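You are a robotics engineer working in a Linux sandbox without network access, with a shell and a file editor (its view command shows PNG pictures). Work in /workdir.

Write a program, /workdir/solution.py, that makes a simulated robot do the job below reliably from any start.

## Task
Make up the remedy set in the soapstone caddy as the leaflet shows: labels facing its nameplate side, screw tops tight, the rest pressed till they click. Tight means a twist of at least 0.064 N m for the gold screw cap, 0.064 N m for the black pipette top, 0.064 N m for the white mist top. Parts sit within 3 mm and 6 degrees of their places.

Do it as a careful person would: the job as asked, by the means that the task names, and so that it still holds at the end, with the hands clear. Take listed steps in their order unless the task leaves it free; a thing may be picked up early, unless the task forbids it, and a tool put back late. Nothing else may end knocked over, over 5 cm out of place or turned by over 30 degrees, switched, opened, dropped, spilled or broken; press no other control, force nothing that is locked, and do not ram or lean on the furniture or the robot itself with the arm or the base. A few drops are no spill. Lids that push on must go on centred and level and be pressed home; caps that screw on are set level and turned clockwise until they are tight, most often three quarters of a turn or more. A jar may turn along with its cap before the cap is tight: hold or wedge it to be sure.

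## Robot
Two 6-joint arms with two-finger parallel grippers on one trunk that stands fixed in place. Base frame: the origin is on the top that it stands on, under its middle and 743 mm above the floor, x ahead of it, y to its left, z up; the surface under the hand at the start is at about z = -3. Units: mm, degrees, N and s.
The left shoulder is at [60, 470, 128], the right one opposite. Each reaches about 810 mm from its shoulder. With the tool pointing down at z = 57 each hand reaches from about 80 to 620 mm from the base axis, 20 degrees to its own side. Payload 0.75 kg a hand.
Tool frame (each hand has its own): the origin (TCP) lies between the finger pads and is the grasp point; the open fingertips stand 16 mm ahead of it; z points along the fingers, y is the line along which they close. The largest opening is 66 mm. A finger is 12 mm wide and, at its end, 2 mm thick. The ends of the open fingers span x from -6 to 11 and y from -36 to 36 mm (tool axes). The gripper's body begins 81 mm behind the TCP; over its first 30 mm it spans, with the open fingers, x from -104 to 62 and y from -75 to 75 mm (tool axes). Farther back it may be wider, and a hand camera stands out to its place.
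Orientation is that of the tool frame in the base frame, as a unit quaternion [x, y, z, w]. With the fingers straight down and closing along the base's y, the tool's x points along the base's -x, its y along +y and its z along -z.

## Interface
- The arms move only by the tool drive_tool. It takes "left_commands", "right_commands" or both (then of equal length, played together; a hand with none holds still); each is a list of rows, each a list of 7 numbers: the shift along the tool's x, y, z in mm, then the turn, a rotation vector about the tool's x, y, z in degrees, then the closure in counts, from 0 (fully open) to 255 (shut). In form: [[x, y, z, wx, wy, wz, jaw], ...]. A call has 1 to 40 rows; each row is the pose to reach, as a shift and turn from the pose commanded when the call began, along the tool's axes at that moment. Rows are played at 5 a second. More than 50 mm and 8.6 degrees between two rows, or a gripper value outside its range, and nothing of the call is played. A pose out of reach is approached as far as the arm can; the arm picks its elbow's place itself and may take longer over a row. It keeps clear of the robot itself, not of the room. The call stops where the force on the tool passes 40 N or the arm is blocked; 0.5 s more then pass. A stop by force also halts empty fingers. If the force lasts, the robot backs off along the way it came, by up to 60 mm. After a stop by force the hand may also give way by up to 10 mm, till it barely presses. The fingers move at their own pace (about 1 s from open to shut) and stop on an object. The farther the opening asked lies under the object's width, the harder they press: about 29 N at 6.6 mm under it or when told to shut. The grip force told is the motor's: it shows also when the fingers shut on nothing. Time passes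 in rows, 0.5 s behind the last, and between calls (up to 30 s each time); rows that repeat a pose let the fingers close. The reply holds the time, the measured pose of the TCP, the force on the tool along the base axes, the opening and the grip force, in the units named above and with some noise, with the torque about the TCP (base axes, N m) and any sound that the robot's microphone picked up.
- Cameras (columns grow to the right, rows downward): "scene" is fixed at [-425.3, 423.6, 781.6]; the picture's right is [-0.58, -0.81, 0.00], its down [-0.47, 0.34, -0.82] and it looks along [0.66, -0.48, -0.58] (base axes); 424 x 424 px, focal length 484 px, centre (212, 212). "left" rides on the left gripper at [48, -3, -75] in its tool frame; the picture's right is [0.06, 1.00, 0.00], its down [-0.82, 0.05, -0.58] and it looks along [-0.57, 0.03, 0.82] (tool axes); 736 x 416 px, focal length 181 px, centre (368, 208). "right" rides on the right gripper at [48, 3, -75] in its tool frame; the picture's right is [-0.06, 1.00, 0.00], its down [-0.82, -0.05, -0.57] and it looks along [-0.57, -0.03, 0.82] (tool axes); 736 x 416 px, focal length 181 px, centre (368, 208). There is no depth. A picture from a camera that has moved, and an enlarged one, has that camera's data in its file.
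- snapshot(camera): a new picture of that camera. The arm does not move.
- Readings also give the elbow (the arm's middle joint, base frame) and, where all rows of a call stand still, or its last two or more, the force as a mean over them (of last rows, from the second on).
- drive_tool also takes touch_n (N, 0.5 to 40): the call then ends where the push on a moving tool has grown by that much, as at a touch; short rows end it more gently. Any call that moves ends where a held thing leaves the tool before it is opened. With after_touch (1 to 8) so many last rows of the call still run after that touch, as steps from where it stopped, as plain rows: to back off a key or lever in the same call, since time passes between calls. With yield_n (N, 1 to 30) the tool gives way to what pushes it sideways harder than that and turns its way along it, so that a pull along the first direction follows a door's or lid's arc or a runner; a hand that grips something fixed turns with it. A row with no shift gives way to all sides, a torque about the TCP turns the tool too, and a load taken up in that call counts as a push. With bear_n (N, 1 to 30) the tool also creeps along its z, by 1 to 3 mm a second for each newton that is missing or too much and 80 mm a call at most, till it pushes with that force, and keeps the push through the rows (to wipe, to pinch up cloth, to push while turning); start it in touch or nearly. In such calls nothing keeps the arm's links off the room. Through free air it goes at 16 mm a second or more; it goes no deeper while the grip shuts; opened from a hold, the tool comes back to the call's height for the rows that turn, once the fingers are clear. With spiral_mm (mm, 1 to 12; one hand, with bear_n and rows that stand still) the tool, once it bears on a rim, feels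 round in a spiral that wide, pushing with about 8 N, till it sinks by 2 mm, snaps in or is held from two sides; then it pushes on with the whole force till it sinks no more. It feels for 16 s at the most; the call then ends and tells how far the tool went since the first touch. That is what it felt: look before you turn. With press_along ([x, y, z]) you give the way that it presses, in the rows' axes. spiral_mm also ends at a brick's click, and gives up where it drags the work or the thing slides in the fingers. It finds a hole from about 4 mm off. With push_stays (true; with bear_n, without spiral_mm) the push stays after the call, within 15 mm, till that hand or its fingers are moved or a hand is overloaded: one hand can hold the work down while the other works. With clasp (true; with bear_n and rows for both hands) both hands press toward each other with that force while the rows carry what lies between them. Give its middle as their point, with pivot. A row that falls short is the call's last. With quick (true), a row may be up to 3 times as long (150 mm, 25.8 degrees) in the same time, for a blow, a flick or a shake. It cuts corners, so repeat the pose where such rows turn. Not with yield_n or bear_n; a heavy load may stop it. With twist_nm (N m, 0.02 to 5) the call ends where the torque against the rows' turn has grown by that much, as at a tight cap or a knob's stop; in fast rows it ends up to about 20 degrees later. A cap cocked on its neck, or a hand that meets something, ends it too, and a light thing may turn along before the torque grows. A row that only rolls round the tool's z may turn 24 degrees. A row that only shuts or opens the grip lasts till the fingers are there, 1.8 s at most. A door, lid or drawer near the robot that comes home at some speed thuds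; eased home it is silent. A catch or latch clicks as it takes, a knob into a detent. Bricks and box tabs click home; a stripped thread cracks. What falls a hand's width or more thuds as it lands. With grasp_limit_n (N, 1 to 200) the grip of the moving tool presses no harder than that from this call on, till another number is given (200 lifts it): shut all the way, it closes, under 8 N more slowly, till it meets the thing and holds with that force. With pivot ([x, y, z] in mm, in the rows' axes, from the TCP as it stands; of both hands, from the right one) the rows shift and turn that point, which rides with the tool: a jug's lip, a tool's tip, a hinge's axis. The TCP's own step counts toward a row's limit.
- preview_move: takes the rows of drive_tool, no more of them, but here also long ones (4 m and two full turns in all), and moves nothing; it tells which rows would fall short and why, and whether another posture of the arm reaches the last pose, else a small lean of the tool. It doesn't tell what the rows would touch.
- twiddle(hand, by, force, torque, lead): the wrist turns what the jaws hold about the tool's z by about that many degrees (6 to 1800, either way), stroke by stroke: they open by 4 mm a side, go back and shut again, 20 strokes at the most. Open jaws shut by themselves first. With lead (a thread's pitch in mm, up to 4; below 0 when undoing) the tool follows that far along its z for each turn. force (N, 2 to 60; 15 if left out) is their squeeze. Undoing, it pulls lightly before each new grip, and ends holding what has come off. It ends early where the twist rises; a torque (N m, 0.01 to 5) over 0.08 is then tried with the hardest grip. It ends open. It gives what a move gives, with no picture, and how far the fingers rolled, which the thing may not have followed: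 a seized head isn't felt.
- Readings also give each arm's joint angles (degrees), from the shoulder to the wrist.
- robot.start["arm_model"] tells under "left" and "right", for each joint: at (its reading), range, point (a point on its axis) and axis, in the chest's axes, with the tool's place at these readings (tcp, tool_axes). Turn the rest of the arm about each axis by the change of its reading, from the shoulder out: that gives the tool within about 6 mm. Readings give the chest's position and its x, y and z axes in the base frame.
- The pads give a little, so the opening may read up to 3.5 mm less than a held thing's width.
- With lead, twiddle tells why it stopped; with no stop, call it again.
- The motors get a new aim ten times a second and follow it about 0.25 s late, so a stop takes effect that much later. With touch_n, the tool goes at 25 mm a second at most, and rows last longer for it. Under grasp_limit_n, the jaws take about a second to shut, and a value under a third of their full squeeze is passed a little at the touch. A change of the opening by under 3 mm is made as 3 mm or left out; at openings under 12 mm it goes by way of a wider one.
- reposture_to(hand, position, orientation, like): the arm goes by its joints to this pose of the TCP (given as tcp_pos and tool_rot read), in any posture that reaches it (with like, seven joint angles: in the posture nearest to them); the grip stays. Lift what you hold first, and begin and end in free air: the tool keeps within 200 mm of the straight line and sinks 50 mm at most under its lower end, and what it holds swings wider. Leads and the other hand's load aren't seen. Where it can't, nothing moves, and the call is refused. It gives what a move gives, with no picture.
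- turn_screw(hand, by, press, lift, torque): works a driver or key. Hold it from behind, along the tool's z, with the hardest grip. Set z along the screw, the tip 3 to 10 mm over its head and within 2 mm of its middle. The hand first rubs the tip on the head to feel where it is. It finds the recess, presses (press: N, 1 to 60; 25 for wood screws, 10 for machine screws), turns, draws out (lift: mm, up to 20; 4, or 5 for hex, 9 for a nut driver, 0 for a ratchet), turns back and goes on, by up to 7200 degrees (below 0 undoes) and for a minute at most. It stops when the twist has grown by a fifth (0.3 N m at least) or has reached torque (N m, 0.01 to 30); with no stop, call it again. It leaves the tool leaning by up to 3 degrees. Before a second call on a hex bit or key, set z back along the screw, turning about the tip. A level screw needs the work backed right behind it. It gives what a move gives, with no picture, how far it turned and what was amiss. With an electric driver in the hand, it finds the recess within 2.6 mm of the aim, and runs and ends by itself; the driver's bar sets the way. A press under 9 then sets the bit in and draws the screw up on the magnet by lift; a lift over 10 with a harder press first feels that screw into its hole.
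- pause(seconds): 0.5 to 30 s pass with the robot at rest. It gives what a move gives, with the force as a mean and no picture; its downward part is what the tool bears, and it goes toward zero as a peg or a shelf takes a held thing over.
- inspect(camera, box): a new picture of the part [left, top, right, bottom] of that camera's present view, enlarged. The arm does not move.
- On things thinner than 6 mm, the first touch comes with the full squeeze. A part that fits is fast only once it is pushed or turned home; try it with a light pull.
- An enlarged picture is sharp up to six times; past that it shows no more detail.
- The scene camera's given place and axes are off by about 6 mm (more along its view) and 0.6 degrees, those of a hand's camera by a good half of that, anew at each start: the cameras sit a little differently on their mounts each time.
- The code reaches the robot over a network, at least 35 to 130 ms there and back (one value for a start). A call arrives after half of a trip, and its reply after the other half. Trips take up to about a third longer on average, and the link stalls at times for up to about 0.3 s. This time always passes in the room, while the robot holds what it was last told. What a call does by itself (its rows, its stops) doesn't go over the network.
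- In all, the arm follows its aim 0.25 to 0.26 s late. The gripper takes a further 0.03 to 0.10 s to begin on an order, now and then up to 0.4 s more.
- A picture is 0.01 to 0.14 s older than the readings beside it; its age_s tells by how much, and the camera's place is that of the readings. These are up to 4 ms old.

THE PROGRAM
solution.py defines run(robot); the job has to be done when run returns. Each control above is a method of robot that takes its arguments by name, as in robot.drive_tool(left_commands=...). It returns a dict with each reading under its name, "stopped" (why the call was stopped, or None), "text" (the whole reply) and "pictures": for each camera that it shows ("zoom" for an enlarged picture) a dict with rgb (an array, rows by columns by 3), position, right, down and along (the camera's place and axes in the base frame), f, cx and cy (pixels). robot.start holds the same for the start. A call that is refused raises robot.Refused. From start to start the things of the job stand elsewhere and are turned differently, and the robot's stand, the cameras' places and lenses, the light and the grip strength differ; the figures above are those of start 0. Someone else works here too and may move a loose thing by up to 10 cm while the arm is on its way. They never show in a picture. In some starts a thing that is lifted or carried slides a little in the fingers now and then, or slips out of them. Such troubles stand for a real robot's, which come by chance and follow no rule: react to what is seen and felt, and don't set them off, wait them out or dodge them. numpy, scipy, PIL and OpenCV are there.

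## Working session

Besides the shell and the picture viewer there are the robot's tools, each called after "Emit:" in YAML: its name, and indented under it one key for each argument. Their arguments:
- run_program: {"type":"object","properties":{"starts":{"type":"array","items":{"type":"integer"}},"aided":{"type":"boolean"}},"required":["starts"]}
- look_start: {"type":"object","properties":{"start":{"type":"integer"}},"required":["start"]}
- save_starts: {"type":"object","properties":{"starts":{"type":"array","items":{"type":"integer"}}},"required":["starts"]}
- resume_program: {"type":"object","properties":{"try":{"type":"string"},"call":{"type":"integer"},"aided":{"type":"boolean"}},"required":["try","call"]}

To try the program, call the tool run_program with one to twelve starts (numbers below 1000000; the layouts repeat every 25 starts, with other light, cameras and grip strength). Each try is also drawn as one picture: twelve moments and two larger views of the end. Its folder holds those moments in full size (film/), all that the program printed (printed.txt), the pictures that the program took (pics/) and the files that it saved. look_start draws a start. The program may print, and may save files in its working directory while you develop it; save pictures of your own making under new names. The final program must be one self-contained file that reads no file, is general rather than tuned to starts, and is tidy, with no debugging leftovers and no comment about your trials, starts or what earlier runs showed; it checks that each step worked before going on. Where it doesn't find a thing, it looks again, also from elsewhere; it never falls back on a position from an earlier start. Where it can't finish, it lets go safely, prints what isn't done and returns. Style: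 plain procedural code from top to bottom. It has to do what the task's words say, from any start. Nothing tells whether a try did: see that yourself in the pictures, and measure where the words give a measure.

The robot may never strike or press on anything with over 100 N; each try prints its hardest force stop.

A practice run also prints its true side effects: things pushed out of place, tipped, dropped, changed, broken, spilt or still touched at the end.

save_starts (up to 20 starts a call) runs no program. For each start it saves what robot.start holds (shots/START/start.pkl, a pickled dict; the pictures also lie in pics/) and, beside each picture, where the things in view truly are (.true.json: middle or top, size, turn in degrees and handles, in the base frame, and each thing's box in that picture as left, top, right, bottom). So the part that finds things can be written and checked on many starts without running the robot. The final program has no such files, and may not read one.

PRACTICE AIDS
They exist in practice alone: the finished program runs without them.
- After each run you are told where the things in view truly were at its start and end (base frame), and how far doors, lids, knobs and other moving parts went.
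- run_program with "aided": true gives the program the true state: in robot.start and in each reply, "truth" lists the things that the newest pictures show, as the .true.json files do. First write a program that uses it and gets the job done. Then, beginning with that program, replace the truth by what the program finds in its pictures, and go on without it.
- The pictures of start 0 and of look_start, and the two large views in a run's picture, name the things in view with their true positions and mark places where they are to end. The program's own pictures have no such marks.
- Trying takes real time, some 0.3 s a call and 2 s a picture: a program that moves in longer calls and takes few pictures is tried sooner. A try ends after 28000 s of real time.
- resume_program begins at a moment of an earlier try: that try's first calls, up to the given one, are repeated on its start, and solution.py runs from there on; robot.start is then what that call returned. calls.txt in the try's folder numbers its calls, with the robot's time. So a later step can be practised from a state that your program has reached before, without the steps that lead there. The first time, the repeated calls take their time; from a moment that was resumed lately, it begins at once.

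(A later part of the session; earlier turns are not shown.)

```bash
cd /workdir; ls; ls src dev; wc -l src/*.py; cat src/a_geom.py src/b_shapes.py
```

```text
dev
pics
runs
shots
solution.py
src
start0
v
dev:
__pycache__
build.py
c1.py
c2.py
core.py
d1.py
ds.py
dv.py
f1.py
f2.py
g1.py
g2.py
g3.py
g4.py
g5.py
g6.py
k1.py
kin.py
m1.py
m2.py
m3.py
mont.py
o1.py
o2.py
p1.py
p2.py
p3.py
pos.pkl
t2.py
truth.py

src:
a_geom.py
b_shapes.py
c_vision.py
d_calib.py
e_motion.py
f_paths.py
g_look.py
  146 src/a_geom.py
   93 src/b_shapes.py
  152 src/c_vision.py
   33 src/d_calib.py
  123 src/e_motion.py
   99 src/f_paths.py
  217 src/g_look.py
  863 total
"""Makes up the remedy set in the soapstone caddy. Units: mm, degrees, N, N m, s."""
import cv2
import numpy as np
from scipy.optimize import least_squares
from scipy.sparse.csgraph import dijkstra
from scipy.spatial import cKDTree
from scipy.spatial.transform import Rotation

# ---------------------------------------------------------------- poses

X, Y, Z = np.eye(3)


def rot(vector):
    vector = np.radians(vector)
    return Rotation.from_rotvec(vector.reshape(-1, 3)).as_matrix().reshape(vector.shape + (3,))


def rotvec(matrix):
    return np.degrees(Rotation.from_matrix(matrix.reshape(-1, 3, 3)).as_rotvec()).reshape(matrix.shape[:-1])


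def pose(matrix, point=(0, 0, 0)):
    point = np.asarray(point, float)
    result = np.zeros(np.broadcast_shapes(matrix.shape[:-2], point.shape[:-1]) + (4, 4))
    result[..., :3, :3], result[..., :3, 3], result[..., 3, 3] = matrix, point, 1
    return result


def shift(vector):
    return pose(np.eye(3), vector)


def turn(axis, angle):
    return pose(rot(np.multiply.outer(angle, axis)))


def inverse(frame):
    return np.linalg.inv(frame)


def apply(frame, points):
    return np.asarray(points, float) @ np.swapaxes(frame[..., :3, :3], -1, -2) + (
        frame[..., None, :3, 3] if np.ndim(points) > 1 else frame[..., :3, 3])


def norm(vector):
    return np.linalg.norm(vector, axis=-1)


def unit(vector):
    return vector / np.maximum(norm(vector), 1e-9)[..., None]


def wrap(angle):
    return (angle + 180) % 360 - 180


def heading(vector):
    return np.degrees(np.arctan2(vector[..., 1], vector[..., 0]))


def tilt(frame):
    return np.degrees(np.arccos(np.clip(frame[..., 2, 2], -1, 1)))


def difference(frame, base):
    """Shift and turn from base to frame, along the outer axes."""
    spin = rotvec(frame[..., :3, :3] @ np.swapaxes(base[..., :3, :3], -1, -2))
    return np.concatenate([frame[..., :3, 3] - base[..., :3, 3], spin], -1)


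def nudged(frame, step):
    return pose(rot(step[..., 3:]) @ frame[..., :3, :3], frame[..., :3, 3] + step[..., :3])


# ---------------------------------------------------------------- the arms

HANDS = ("right", "left")
SHOULDER = {"left": np.array([60., 470, 128]), "right": np.array([60., -470, 128])}
JOINT_SIGNS = {"left": np.array([-1, 1, 1, -1, 1, -1]), "right": np.ones(6)}
JOINT_AXES = np.array([Z, Y, Y, Z, Y, Z])
UPPER_ARM, FOREARM, HAND_LENGTH = np.array([59.55, 0, 300]), 300, 199.7
JOINT_LOW = np.array([-130, -70, 36, -130, 14, -173])
JOINT_HIGH = np.array([130, 68, 170, 130, 123, 173])
CAMERA_MOUNT = {"left": pose(rot([-28.09, -26.45, 83.63]), [48.2, -3, -75]),
                "right": pose(rot([-26.88, -28.53, 90.2]), [48.2, 3, -75])}

# Per arm: six joint offsets, six joints' sag under weight, the camera's shift and turn on its mount.
ERROR_SPREAD = np.array([1, 1, 1, 2, 2, 3, .001, .05, .1, .7, .7, .001, 2.5, 2.5, 2.5, .25, .25, .25])
arm_error = {hand: np.zeros(18) for hand in HANDS}


def links(hand, joints):
    """Frames of the six links; the last one is the tool's."""
    frame, frames = np.eye(4), []
    for k, offset in enumerate((SHOULDER[hand], 0 * Z, UPPER_ARM, FOREARM * Z, 0 * Z, HAND_LENGTH * Z)):
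        frame = frame @ pose(rot(joints[..., k, None] * JOINT_AXES[k]), offset)
        frames.append(frame)
    return frames


def torque_of(frames, point, force):
    """Torques about the joints of these links from a force at a point."""
    return np.stack([np.sum(np.cross(point - frame[..., :3, 3], force) * (frame[..., :3, :3] @ axis), -1) / 1000
                     for frame, axis in zip(frames, JOINT_AXES)], -1)


def weight_torque(hand, joints):
    frames = links(hand, joints)
    masses = ((1, .8, .7 * UPPER_ARM), (2, .75, FOREARM / 2 * Z), (5, .7, [-10, 0, -110]))
    return sum(torque_of(frames, apply(frames[k], centre), -9.81 * mass * Z) * (np.arange(6) <= k)
               for k, mass, centre in masses)


def joint_error(hand, joints):
    """By how much the joints truly stand beyond their readings."""
    return arm_error[hand][:6] + arm_error[hand][6:12] * weight_torque(hand, joints)


def tool_pose(hand, joints):
    return links(hand, joints + joint_error(hand, joints))[5]


def camera_mount(hand):
    return nudged(CAMERA_MOUNT[hand], arm_error[hand][12:])


def joints_for(hand, tool):
    """Joint readings that put the tool there, with the elbow up and the wrist bent forward."""
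    wrist = apply(tool, -HAND_LENGTH * Z) - SHOULDER[hand]
    span, upper = norm(wrist), norm(UPPER_ARM)
    crook = np.degrees(np.arctan2(UPPER_ARM[0], UPPER_ARM[2]))
    at_shoulder, at_elbow, from_above = np.degrees(np.arccos(np.clip(
        [(upper ** 2 + span ** 2 - FOREARM ** 2) / (2 * upper * span),
         (upper ** 2 + FOREARM ** 2 - span ** 2) / (2 * upper * FOREARM), wrist[..., 2] / span], -1, 1)))
    arm = [heading(wrist), from_above - at_shoulder - crook, 180 - at_elbow + crook]
    rest = turn(Y, -arm[1] - arm[2]) @ turn(Z, -arm[0]) @ tool
    joints = np.stack(arm + [heading(rest[..., :2, 2]), tilt(rest), wrap(180 - heading(rest[..., 2, :2]))], -1)
    return joints - joint_error(hand, joints - joint_error(hand, joints))


def joint_room(joints):
    return np.minimum(joints - JOINT_LOW, JOINT_HIGH - joints).min(-1)


# ---------------------------------------------------------------- the things

def solid(profile, half=(0, 0), centre=(0, 0)):
    """A profile of (radius, height) swept round a rectangle; walls run up outside and down inside."""
    return np.array(profile, float), np.array(half, float), np.array(centre, float)


def slab(low, high, half):
    return solid([(0, low), (.01, low), (.01, high), (0, high)], half)


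def cap(radius, height, bore):
    return solid([(bore, 6), (bore, 0), (radius, 0), (radius, height - 1), (radius - 1, height), (0, height)])


BOTTLES = ("blue bottle", "green bottle", "red bottle")
POCKETS = (-96, -36, 24)
POSTS = ((-70, 12, 60), (0, 13, 62), (70, 10, 22))
BOTTLE = [solid([(0, 0), (1.2, 0), (2.3, .5), (2.7, 1.5), (2.7, 49.6), (1.8, 51.7), (.01, 52.6), (0, 52.6)], (12.3, 12.3)),
          solid([(9, 52.6), (9, 66.7), (6.3, 66.7), (6.3, 52.6)])]
SHAPES = {
    "caddy": [slab(2.2, 28, (130, 38)), solid([(30, 28), (29.3, 28), (29.3, 34), (26.8, 34), (26.8, 28), (25, 28)], centre=(92, 0)),
              *[solid([(1, 28), (.01, 28), (.01, 8)], (16.8, 16.8), (x, 0)) for x in POCKETS]],
    "board": [slab(2, 8, (110, 80))],
    "holder": [slab(2, 8, (110, 80)), *[solid([(r, 8), (r, top), (0, top)], centre=(x, 42)) for x, r, top in POSTS]],
    "leaflet": [solid([(0, -4), (.01, -4), (.01, 0), (0, 0)], (210, 153), (0, 153))],
    "wall": [solid([(.01, -2), (.01, 2), (0, 2)], (200, .1))],
    "tin": [solid([(0, 0), (24.8, 0), (24.8, 22), (24.5, 24), (22.5, 24), (22.5, 18.5), (0, 18.5)])],
    "roller": [solid([(0, 0), (4.6, 0), (5.4, 1.2), (5.4, 8.3), (7.6, 8.3), (7.6, 16.3), (5.6, 19.5), (4.6, 19.5), (3.5, 21.4),
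                      (1.8, 22.5), (0, 22.8)])],
    "gold cap": [cap(12.1, 34, 9.4)],
    "pipette": [solid([(0, -44), (1.3, -44), (3.1, -36), (3.1, 6)]), cap(13, 17, 10.2),
                solid([(8, 17), (7.1, 17), (7.1, 36), (5.6, 40.5), (2.5, 42.5), (0, 42.5)])],
    "mist top": [solid([(0, -44), (2, -44), (2, 6)]), cap(14.5, 17.5, 10.2),
                 solid([(10, 17.5), (9.5, 17.5), (9.5, 22.5), (7, 22.5), (7, 37), (6, 38), (0, 38)])],
    "dust cap": [cap(12.5, 26, 10.5)],
    "lid": [cap(28.5, 12, 26)],
    **{name: BOTTLE for name in BOTTLES}}


def subdivided(points, counts):
    return np.vstack([np.linspace(a, b, int(count), endpoint=False)
                      for a, b, count in zip(points, points[1:], np.maximum(np.ceil(counts), 1))] + [points[-1:]])


def mesh(profile, half, centre, step):
    """Surface points of a solid, by place on the profile and place round it."""
    angles = np.radians(np.arange(4)[:, None] * 90 + np.linspace(0, 90, 4 if half.any() else 13))
    corners = np.array([(1, 1), (-1, 1), (-1, -1), (1, -1)])[:, None] * half + centre + 0 * angles[..., None]
    ring = np.dstack([corners, np.cos(angles), np.sin(angles)]).reshape(-1, 4)
    ring = ring[norm(ring - np.roll(ring, 1, 0)) > 1e-6]
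    ring = np.vstack([ring, ring[:1]])
    ring = subdivided(ring, norm(np.diff(ring[:, :2], axis=0)) / step)[:-1]
    radius, height = subdivided(profile, abs(np.diff(profile[:, 1])) / step).T[..., None, None]
    return np.dstack([ring[:, :2] + radius * ring[:, 2:], height + 0 * ring[:, :1]])


def edge_table(solids):
    """For each edge between facets: its middle, its run and the normals on its two sides."""
    rows = []
    for profile, half, centre in solids:
        here = mesh(profile, half, centre, 1.5 + half.max() / 25)
        beside = np.roll(here, -1, 1)
        normals = unit(np.cross(beside[1:] - here[:-1], here[1:] - beside[:-1]))
        for a, b, first, second in ((here[1:-1], beside[1:-1], normals[:-1], normals[1:]),
                                    (here[:-1], here[1:], np.roll(normals, 1, 1), normals)):
            rows.append(np.stack([(a + b) / 2, b - a, first, second], 2)[(norm(first - second) > .01) & (norm(b - a) > .1)])
    return np.vstack(rows).transpose(1, 0, 2)


def inside(name, points):
    count, height = 0, points[..., 2]
    for profile, half, centre in SHAPES[name]:
        beyond = abs(points[..., :2] - centre) - half
        radius = norm(np.maximum(beyond, 0)) + np.minimum(beyond.max(-1), 0)
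        for (r0, z0), (r1, z1) in zip(profile, profile[1:]):
            if z0 != z1:
                along = (height - z0) / (z1 - z0)
                count = count + np.sign(z1 - z0) * ((along >= 0) & (along < 1) & (radius < r0 + along * (r1 - r0) - .2 * np.sign(z1 - z0)))
    return count > 0


def filled(name):
    """Points all over and all through a thing."""
    grid = np.stack(np.meshgrid(*[np.arange(high - .5, low, -4) for low, high in BOUNDS[name].T]), -1)
    return np.vstack([EDGES[name][0][::3], grid[inside(name, grid)]])


EDGES = {name: edge_table(solids) for name, solids in SHAPES.items()}
BOUNDS = {name: np.array([edges[0].min(0), edges[0].max(0)]) for name, edges in EDGES.items()}
CLOUDS = {name: filled(name) for name in SHAPES}
```

```bash
cd /workdir; cat src/c_vision.py src/d_calib.py src/e_motion.py
```

```text
# ---------------------------------------------------------------- measuring in pictures

# A finger's outline as its camera sees it: tool x, distance outward from the pad, tool z.
FINGER_OUTLINE = np.array([(10, 3, 17), (10, -1, 17), (-3, -1, 16), (-32, 8, -53), (-34, 14, -57), (-34, 14, -76), (0, 50, -76),
                           (17, 35, -59), (24, 33, -54), (30, 22, -47), (12, 28, -20)])


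def project(view, points):
    local = apply(inverse(view["camera"]), points)
    return view["centre"] + view["focal"] * local[..., :2] / np.maximum(local[..., 2:], 1)


def make_view(hand, joints, width, picture):
    """A picture with its camera's true pose and a mask of what the fingers leave open."""
    view = {"source": (hand, joints, width, picture), "rgb": np.float32(picture["rgb"]), "focal": picture["f"],
            "centre": np.array([picture["cx"], picture["cy"]]) - .5, "camera": camera_mount(hand), "slopes": {}}
    view["open"] = np.ones(view["rgb"].shape[:2], np.float32)
    for side in (-1, 1):
        cv2.fillPoly(view["open"], [np.int32(project(view, (FINGER_OUTLINE + width / 2 * Y) * [1, side, 1]))], 0)
    view["camera"] = tool_pose(hand, joints) @ view["camera"]
    return view


def sample(image, pixels):
    if not pixels.size:
        return np.zeros(pixels.shape[:-1] + image.shape[2:])
    grid = np.float32(pixels).reshape(len(pixels), -1, 2)
    return cv2.remap(image, grid, None, cv2.INTER_LINEAR).reshape(pixels.shape[:-1] + image.shape[2:])


def slope_tensor(rgb, blur):
    """Products of the colour slopes across and down a picture, relative to its local brightness."""
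    smooth = cv2.GaussianBlur(rgb, (0, 0), blur)
    across, down = cv2.Sobel(smooth, -1, 1, 0), cv2.Sobel(smooth, -1, 0, 1)
    mean = np.full((1, 3), 1 / 3)
    tensor = cv2.merge([cv2.transform(a * b, mean) for a, b in ((across, across), (across, down), (down, down))])
    light = cv2.blur(cv2.transform(smooth, mean), (int(8 * blur) | 1,) * 2) + 25
    return tensor * ((blur / 8 / light) ** 2)[..., None]


def edge_contrast(tensor, normal):
    """Contrast of edges that run square to this normal."""
    nx, ny = normal[..., 0], normal[..., 1]
    along = tensor[..., 0] * nx * nx + 2 * tensor[..., 1] * nx * ny + tensor[..., 2] * ny * ny
    return np.sqrt(np.maximum(4 * along - 3 * (tensor[..., 0] + tensor[..., 2]), 0))


def unhidden(view, points, others):
    """Which points the camera sees past the fingers and past these other things."""
    seen = sample(view["open"], project(view, points)) > .99
    rays = unit(view["camera"][:3, 3] - points)
    probes = points[:, None] + rays[:, None] * (.8 + np.arange(24)[:, None] ** 1.5)
    for name, frame in others.items():
        local = apply(inverse(frame), probes[seen])
        blocked = ((local > BOUNDS[name][0]) & (local < BOUNDS[name][1])).all(-1)
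        if blocked.any():
            blocked[blocked] = inside(name, local[blocked])
            seen[seen] = ~blocked.any(1)
    return seen


def outline(view, name, frame, others):
    """Middles and runs, in the thing's frame, of the contours and creases that show in a view."""
    middle, run, first, second = EDGES[name]
    sight = apply(inverse(frame), view["camera"][:3, 3]) - middle
    front, back = np.einsum("ij,ij->i", first, sight) > 0, np.einsum("ij,ij->i", second, sight) > 0
    shown = (front != back) | (front & (np.einsum("ij,ij->i", first, second) < .76))
    shown[shown] = unhidden(view, apply(frame, middle[shown]), {**others, name: frame})
    return middle[shown], run[shown]


def edge_matches(view, parts, frame, others, scale):
    """For each piece of outline: how it moves with the pose, and the picture's edges near it (in scales)."""
    placed = {**others, **{name: frame @ place for name, place in parts.items()}}
    pieces = [(place, *outline(view, name, frame @ place, placed)) for name, place in parts.items()]
    middle = np.vstack([apply(place, middle) for place, middle, _ in pieces])
    run = np.vstack([run @ place[:3, :3].T for place, _, run in pieces])
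    if len(middle) < 5:
        return np.zeros((0, 6)), np.zeros((0, 19)), np.zeros((0, 19)), np.zeros(0)
    pixels = project(view, apply(frame, middle))
    along = project(view, apply(frame, middle + run)) - pixels
    normal = unit(along)[:, ::-1] * [-1, 1]
    motion = np.sum((project(view, apply(nudged(frame, .01 * np.eye(6)), middle)) - pixels) * normal, -1).T / .01
    size = np.maximum(scale * norm(motion[:, :3]), 1)
    blur = 2 ** int(np.clip(np.log2(np.median(size) / 1.8), 0, 3))
    if blur not in view["slopes"]:
        view["slopes"][blur] = slope_tensor(view["rgb"], .9 * blur) * view["open"][..., None]
    steps = np.linspace(-3, 3, 21)
    probes = pixels[:, None] + (size[:, None] * steps)[..., None] * normal[:, None]
    contrast = edge_contrast(sample(view["slopes"][blur], probes), normal[:, None])
    before, peak, after = contrast[:, :-2], contrast[:, 1:-1], contrast[:, 2:]
    offset = steps[1:-1] + .15 * np.clip((after - before) / np.maximum(2 * peak - before - after, 1e-9), -1, 1)
    strength = (peak > before) * (peak >= after) * peak ** 2 / (peak ** 2 + .025 ** 2)
    return motion / size[:, None], offset, strength, np.minimum(norm(along) / norm(motion[:, :3]), norm(run))


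def fit(parts, frame, views, spread, scales=(2.4, 1.2, .6, .3, .3), others=None):
    """Draws a thing, or a rigid group, onto the views' edges. Gives its pose, the share of outline found and its stiffness."""
    parts = {parts: np.eye(4)} if isinstance(parts, str) else parts
    prior, pull = frame, np.diag(1 / np.square(spread))
    for scale in scales:
        motion, offset, strength, length = map(
            np.concatenate, zip(*[edge_matches(view, parts, frame, others or {}, scale) for view in views]))
        step, astray = np.zeros(6), difference(frame, prior)
        for width in (1.4, 1.2, 1, .8, .7):
            weight = strength * np.exp(-.5 * ((offset - (motion @ step)[:, None]) / width) ** 2)
            total = weight.sum(1) + 1e-9
            weighted = motion.T * (length / 2 * total / (total + .3))
            step = np.linalg.solve(weighted @ motion + pull, weighted @ ((weight * offset).sum(1) / total) - pull @ astray)
        frame = nudged(frame, step)
    return frame, length @ weight.max(1, initial=0) / (length.sum() + 10), weighted @ motion


def plan_view(view, point, cell, half):
    """The view redrawn as if it looked straight down, with cells of this size at the point's height."""
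    height = view["camera"][2, 3] - point[2]
    flat = {"camera": pose(np.diag([1., 1, -1]), view["camera"][:3, 3]), "focal": height / cell,
            "centre": half + (view["camera"][:2, 3] - point[:2]) / cell}
    grid = (np.indices((2 * half + 1,) * 2)[::-1].transpose(1, 2, 0) - half) * cell
    pixels = project(view, point + grid @ np.eye(2, 3))
    blur = max(.4 * norm(pixels[half, half] - pixels[half + 1, half + 1]) / 1.4, .3)
    flat["rgb"] = sample(cv2.GaussianBlur(view["rgb"], (0, 0), min(blur, 8)), pixels)
    flat["open"] = cv2.erode(np.floor(sample(view["open"], pixels) + .01), np.ones((3, 3)))
    return flat


def sweep(name, guesses, views, reach, cell):
    """Slides each guess over the table; gives the best places with their scores, best first."""
    centre = np.mean([guess[:3, 3] for guess in guesses], 0)
    span, margin = int(reach / cell), int(1.6 * norm(EDGES[name][0]).max() / cell) + 3
    scores, lengths = np.zeros((len(guesses), 2 * span + 1, 2 * span + 1), np.float32), np.full(len(guesses), 20 / cell)
    for view in views:
        flat = plan_view(view, centre, cell, span + margin)
        normals = np.float32(turn(Z, np.arange(12) * 15 + 90)[:, None, None, :2, 0])
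        contrast = edge_contrast(slope_tensor(flat["rgb"], .7), normals) * cv2.erode(flat["open"], np.ones((3, 3)))
        edges = np.array([cv2.GaussianBlur(layer / (layer + .05), (0, 0), .7) for layer in contrast])
        windows = np.lib.stride_tricks.sliding_window_view(edges - .7 * edges.mean(0), scores.shape[1:], (1, 2))
        flat["open"] = np.ones_like(flat["open"])
        for k, guess in enumerate(guesses):
            middle, run = outline(flat, name, guess, {})
            pixels = project(flat, apply(guess, middle))
            along = project(flat, apply(guess, middle + run)) - pixels
            column, row = np.clip(np.int32(pixels + .5) - span, 0, 2 * margin).T
            scores[k] += np.tensordot(np.float32(norm(along)), windows[np.int32(heading(along) / 15 + 12.5) % 12, row, column], 1)
            lengths[k] += norm(along).sum()
    found = []
    for guess, score, length in zip(guesses, scores, lengths):
        row, column = np.unravel_index(score.argmax(), score.shape)
        found.append((score.max() / length, shift([(column - span) * cell, (row - span) * cell, 0]) @ guess))
    return sorted(found, key=lambda item: -item[0])


# ---------------------------------------------------------------- calibration

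def standing(x, y, z, yaw):
    return shift([x, y, z]) @ turn(Z, yaw)


def solve_arm_errors(sightings, caddy):
    """Sets the arms' errors so that all sightings show one level caddy. Gives its pose and each sighting's misfit."""
    def misfits(values):
        arm_error["right"], arm_error["left"] = values[4:].reshape(2, -1) * ERROR_SPREAD
        result = np.zeros((len(sightings), 6))
        for hand in set(hands):
            own = hands == hand
            expected = inverse(tool_pose(hand, joints[own]) @ camera_mount(hand)) @ standing(*values[:4])
            result[own] = np.einsum("nij,nj->ni", weights[own], difference(expected, seen[own]))
        return result

    hands, joints, seen, weights = map(np.array, zip(*sightings))
    values = np.r_[caddy[:3, 3], heading(caddy[:3, 0]), np.ravel([arm_error[hand] / ERROR_SPREAD for hand in HANDS])]
    trust = np.ones((len(sightings), 1))
    for _ in range(3):
        values = least_squares(lambda v: np.r_[np.ravel(trust * misfits(v)), v[4:]], values, max_nfev=6).x
        misfit = norm(misfits(values))
        trust = 1 / np.hypot(1, misfit[:, None] / 4)
    return standing(*values[:4]), misfit


def sighting(view, frame, stiffness):
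    axes = np.kron(np.eye(2), view["camera"][:3, :3])
    weights = np.linalg.cholesky(axes.T @ stiffness @ axes + 1e-6 * np.eye(6)).T
    return *view["source"][:2], inverse(view["camera"]) @ frame, weights / 2


# ---------------------------------------------------------------- driving

# Per joint, where it comes to rest beyond its command: by itself, per N m of weight, and the same two against its way.
LAG_GUESS = np.array([[0, 0, -.17, 0], [0, .25, -.45, -.14], [0, .12, -.2, -.1], [0, 0, -.28, 0], [0, 0, -.25, 0], [0, 0, -.28, 0]])
STIFFNESS = np.radians([43, 265, 227, 10.6, 37, 10.4])
arms = {hand: {"jaw": 0, "lags": [[] for _ in range(6)], "lag": LAG_GUESS.copy(), "holds": {}} for hand in HANDS}
state = {"robot": None, "heard": "", "table": -4, "cloth": np.zeros((0, 3))}


def take_readings(reply):
    for hand, arm in arms.items():
        rounded = np.array(reply[hand + "_joint angles"])[[0, 1, 3, 4, 5, 6]] * JOINT_SIGNS[hand]
        read = pose(Rotation.from_quat(reply[hand + "_tool_rot"]).as_matrix(), reply[hand + "_tcp_pos"])
        tool = links(hand, rounded)[5]
        motion = difference(links(hand, rounded + .01 * np.eye(6))[5], tool) / .01
        arm["joints"] = rounded + np.linalg.solve(motion @ motion.T + 2 * np.eye(6), motion @ difference(read, tool))
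        arm["width"] = reply[hand + "_width"]
    state["heard"] += reply["text"]
    return reply


def tool_now(hand):
    return tool_pose(hand, arms[hand]["joints"])


def lag_terms(hand, joints, way):
    weight = weight_torque(hand, joints)
    return np.stack(np.broadcast_arrays(1, weight, way, way * abs(weight)), -1)


def lag(hand, joints, way):
    return np.sum(lag_terms(hand, joints, way) * arms[hand]["lag"], -1)


def learn_lag(hand, way):
    arm = arms[hand]
    terms = lag_terms(hand, arm["joints"], way)
    for k in np.flatnonzero(way):
        arm["lags"][k].append([*terms[k], arm["joints"][k] - arm["command"][k] - terms[k] @ LAG_GUESS[k]])
        known = np.array(arm["lags"][k][-60:])
        known *= .97 ** np.arange(len(known))[::-1, None]
        arm["lag"][k] = LAG_GUESS[k] + np.linalg.solve(known[:, :4].T @ known[:, :4] + .5 * np.eye(4), known[:, :4].T @ known[:, 4])


def reposture(hand, joints):
    tool = links(hand, joints)[5]
    reply = take_readings(state["robot"].reposture_to(
        hand=hand, position=tool[:3, 3].tolist(), orientation=Rotation.from_matrix(tool[:3, :3]).as_quat().tolist(),
        like=np.insert(joints * JOINT_SIGNS[hand], 2, 0).tolist()))
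    arms[hand]["command"] = arms[hand]["joints"] if reply["stopped"] else joints
    arms[hand]["astray"] = False


def command(hand, commands, **options):
    """Plays joint commands as rows. Gives why they were cut short, or None."""
    arm = arms[hand]
    for first in range(0, len(commands), 40):
        batch = np.array(commands[first:first + 40])
        steps = inverse(links(hand, arm["command"])[5]) @ links(hand, batch)[5]
        rows = [[*row, arm["jaw"]] for row in difference(steps, np.eye(4)).tolist()]
        reply = take_readings(state["robot"].drive_tool(**{hand + "_commands": rows}, **options))
        trouble = reply["stopped"] or next((text for key, text in reply.items() if "out of reach" in key), None)
        arm["command"] = arm["joints"] if trouble else batch[-1]
        if trouble:
            arm["astray"] = True
            return trouble
    return None


def between(hand, start, end, stride):
    """Joint readings along the straight way from start to end, a stride (mm) or 7.5 degrees apart at most."""
    tools = links(hand, np.linspace(start, end, 9))[5]
    steps = 8 * difference(tools[1:], tools[:-1])
    count = max(norm(steps[:, :3]).max() / stride, norm(steps[:, 3:]).max() / 7.5, abs(end - start).max() / 12)
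    return np.linspace(start, end, int(count) + 2)[1:]


def follow(hand, waypoints, stride=40, free=True):
    """Leads the joints through waypoints, allowing for their sag and friction."""
    arm = arms[hand]
    start, commands = arm["joints"], [arm["command"]]
    for end in waypoints:
        way = np.sign(end - start) * (abs(end - start) > .03)
        commands.extend(between(hand, commands[-1], start - lag(hand, start, way), 45))
        path = between(hand, start, end, stride)
        commands.extend(path - lag(hand, path, way))
        origin, start = start, end
    trouble = command(hand, commands[1:] + commands[-1:] * 2)
    if trouble:
        raise RuntimeError(trouble)
    if free and abs(arm["joints"] - start).max() < 1.5:
        learn_lag(hand, way * ((arm["joints"] - origin) * way > .5))


def glide(hand, tool, stride=15, free=True):
    """Moves the tool along a straight line."""
    way = difference(tool, tool_now(hand))
    waypoints = joints_for(hand, nudged(tool_now(hand), np.linspace(0, way, int(norm(way[:3]) / 35) + 2)[1:]))
    follow(hand, np.clip(waypoints, JOINT_LOW - 4, JOINT_HIGH + 2), stride, free)


def settle(hand, tool, point, tolerance):
    """Brings a point of the tool to its place. The wrist makes the last corrections while the arm stands."""
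    for _ in range(14):
        joints = arms[hand]["joints"]
        error = apply(tool, point) - apply(tool_now(hand), point)
        if norm(error[:2]) < tolerance and abs(error[2]) < 1.3:
            return
        motion = (apply(tool_pose(hand, joints + np.eye(6)[3:5]), point) - apply(tool_now(hand), point)).T
        step = np.linalg.lstsq(motion[:2], error[:2], rcond=None)[0]
        if abs(step).max() < 1 and abs(error[2] - motion[2] @ step) < 1.3:
            follow(hand, [joints + step @ np.eye(6)[3:5]])
        else:
            follow(hand, [joints_for(hand, tool)], 6)


def set_jaw(hand, width, **options):
    """Opens or shuts the fingers while the arm rests."""
    arm = arms[hand]
    arm["jaw"] = int(np.clip(255 * (1 - width / 66), 0, 255))
    command(hand, [arm["joints"] - lag(hand, arm["joints"], 0)] * 6, **options)
```

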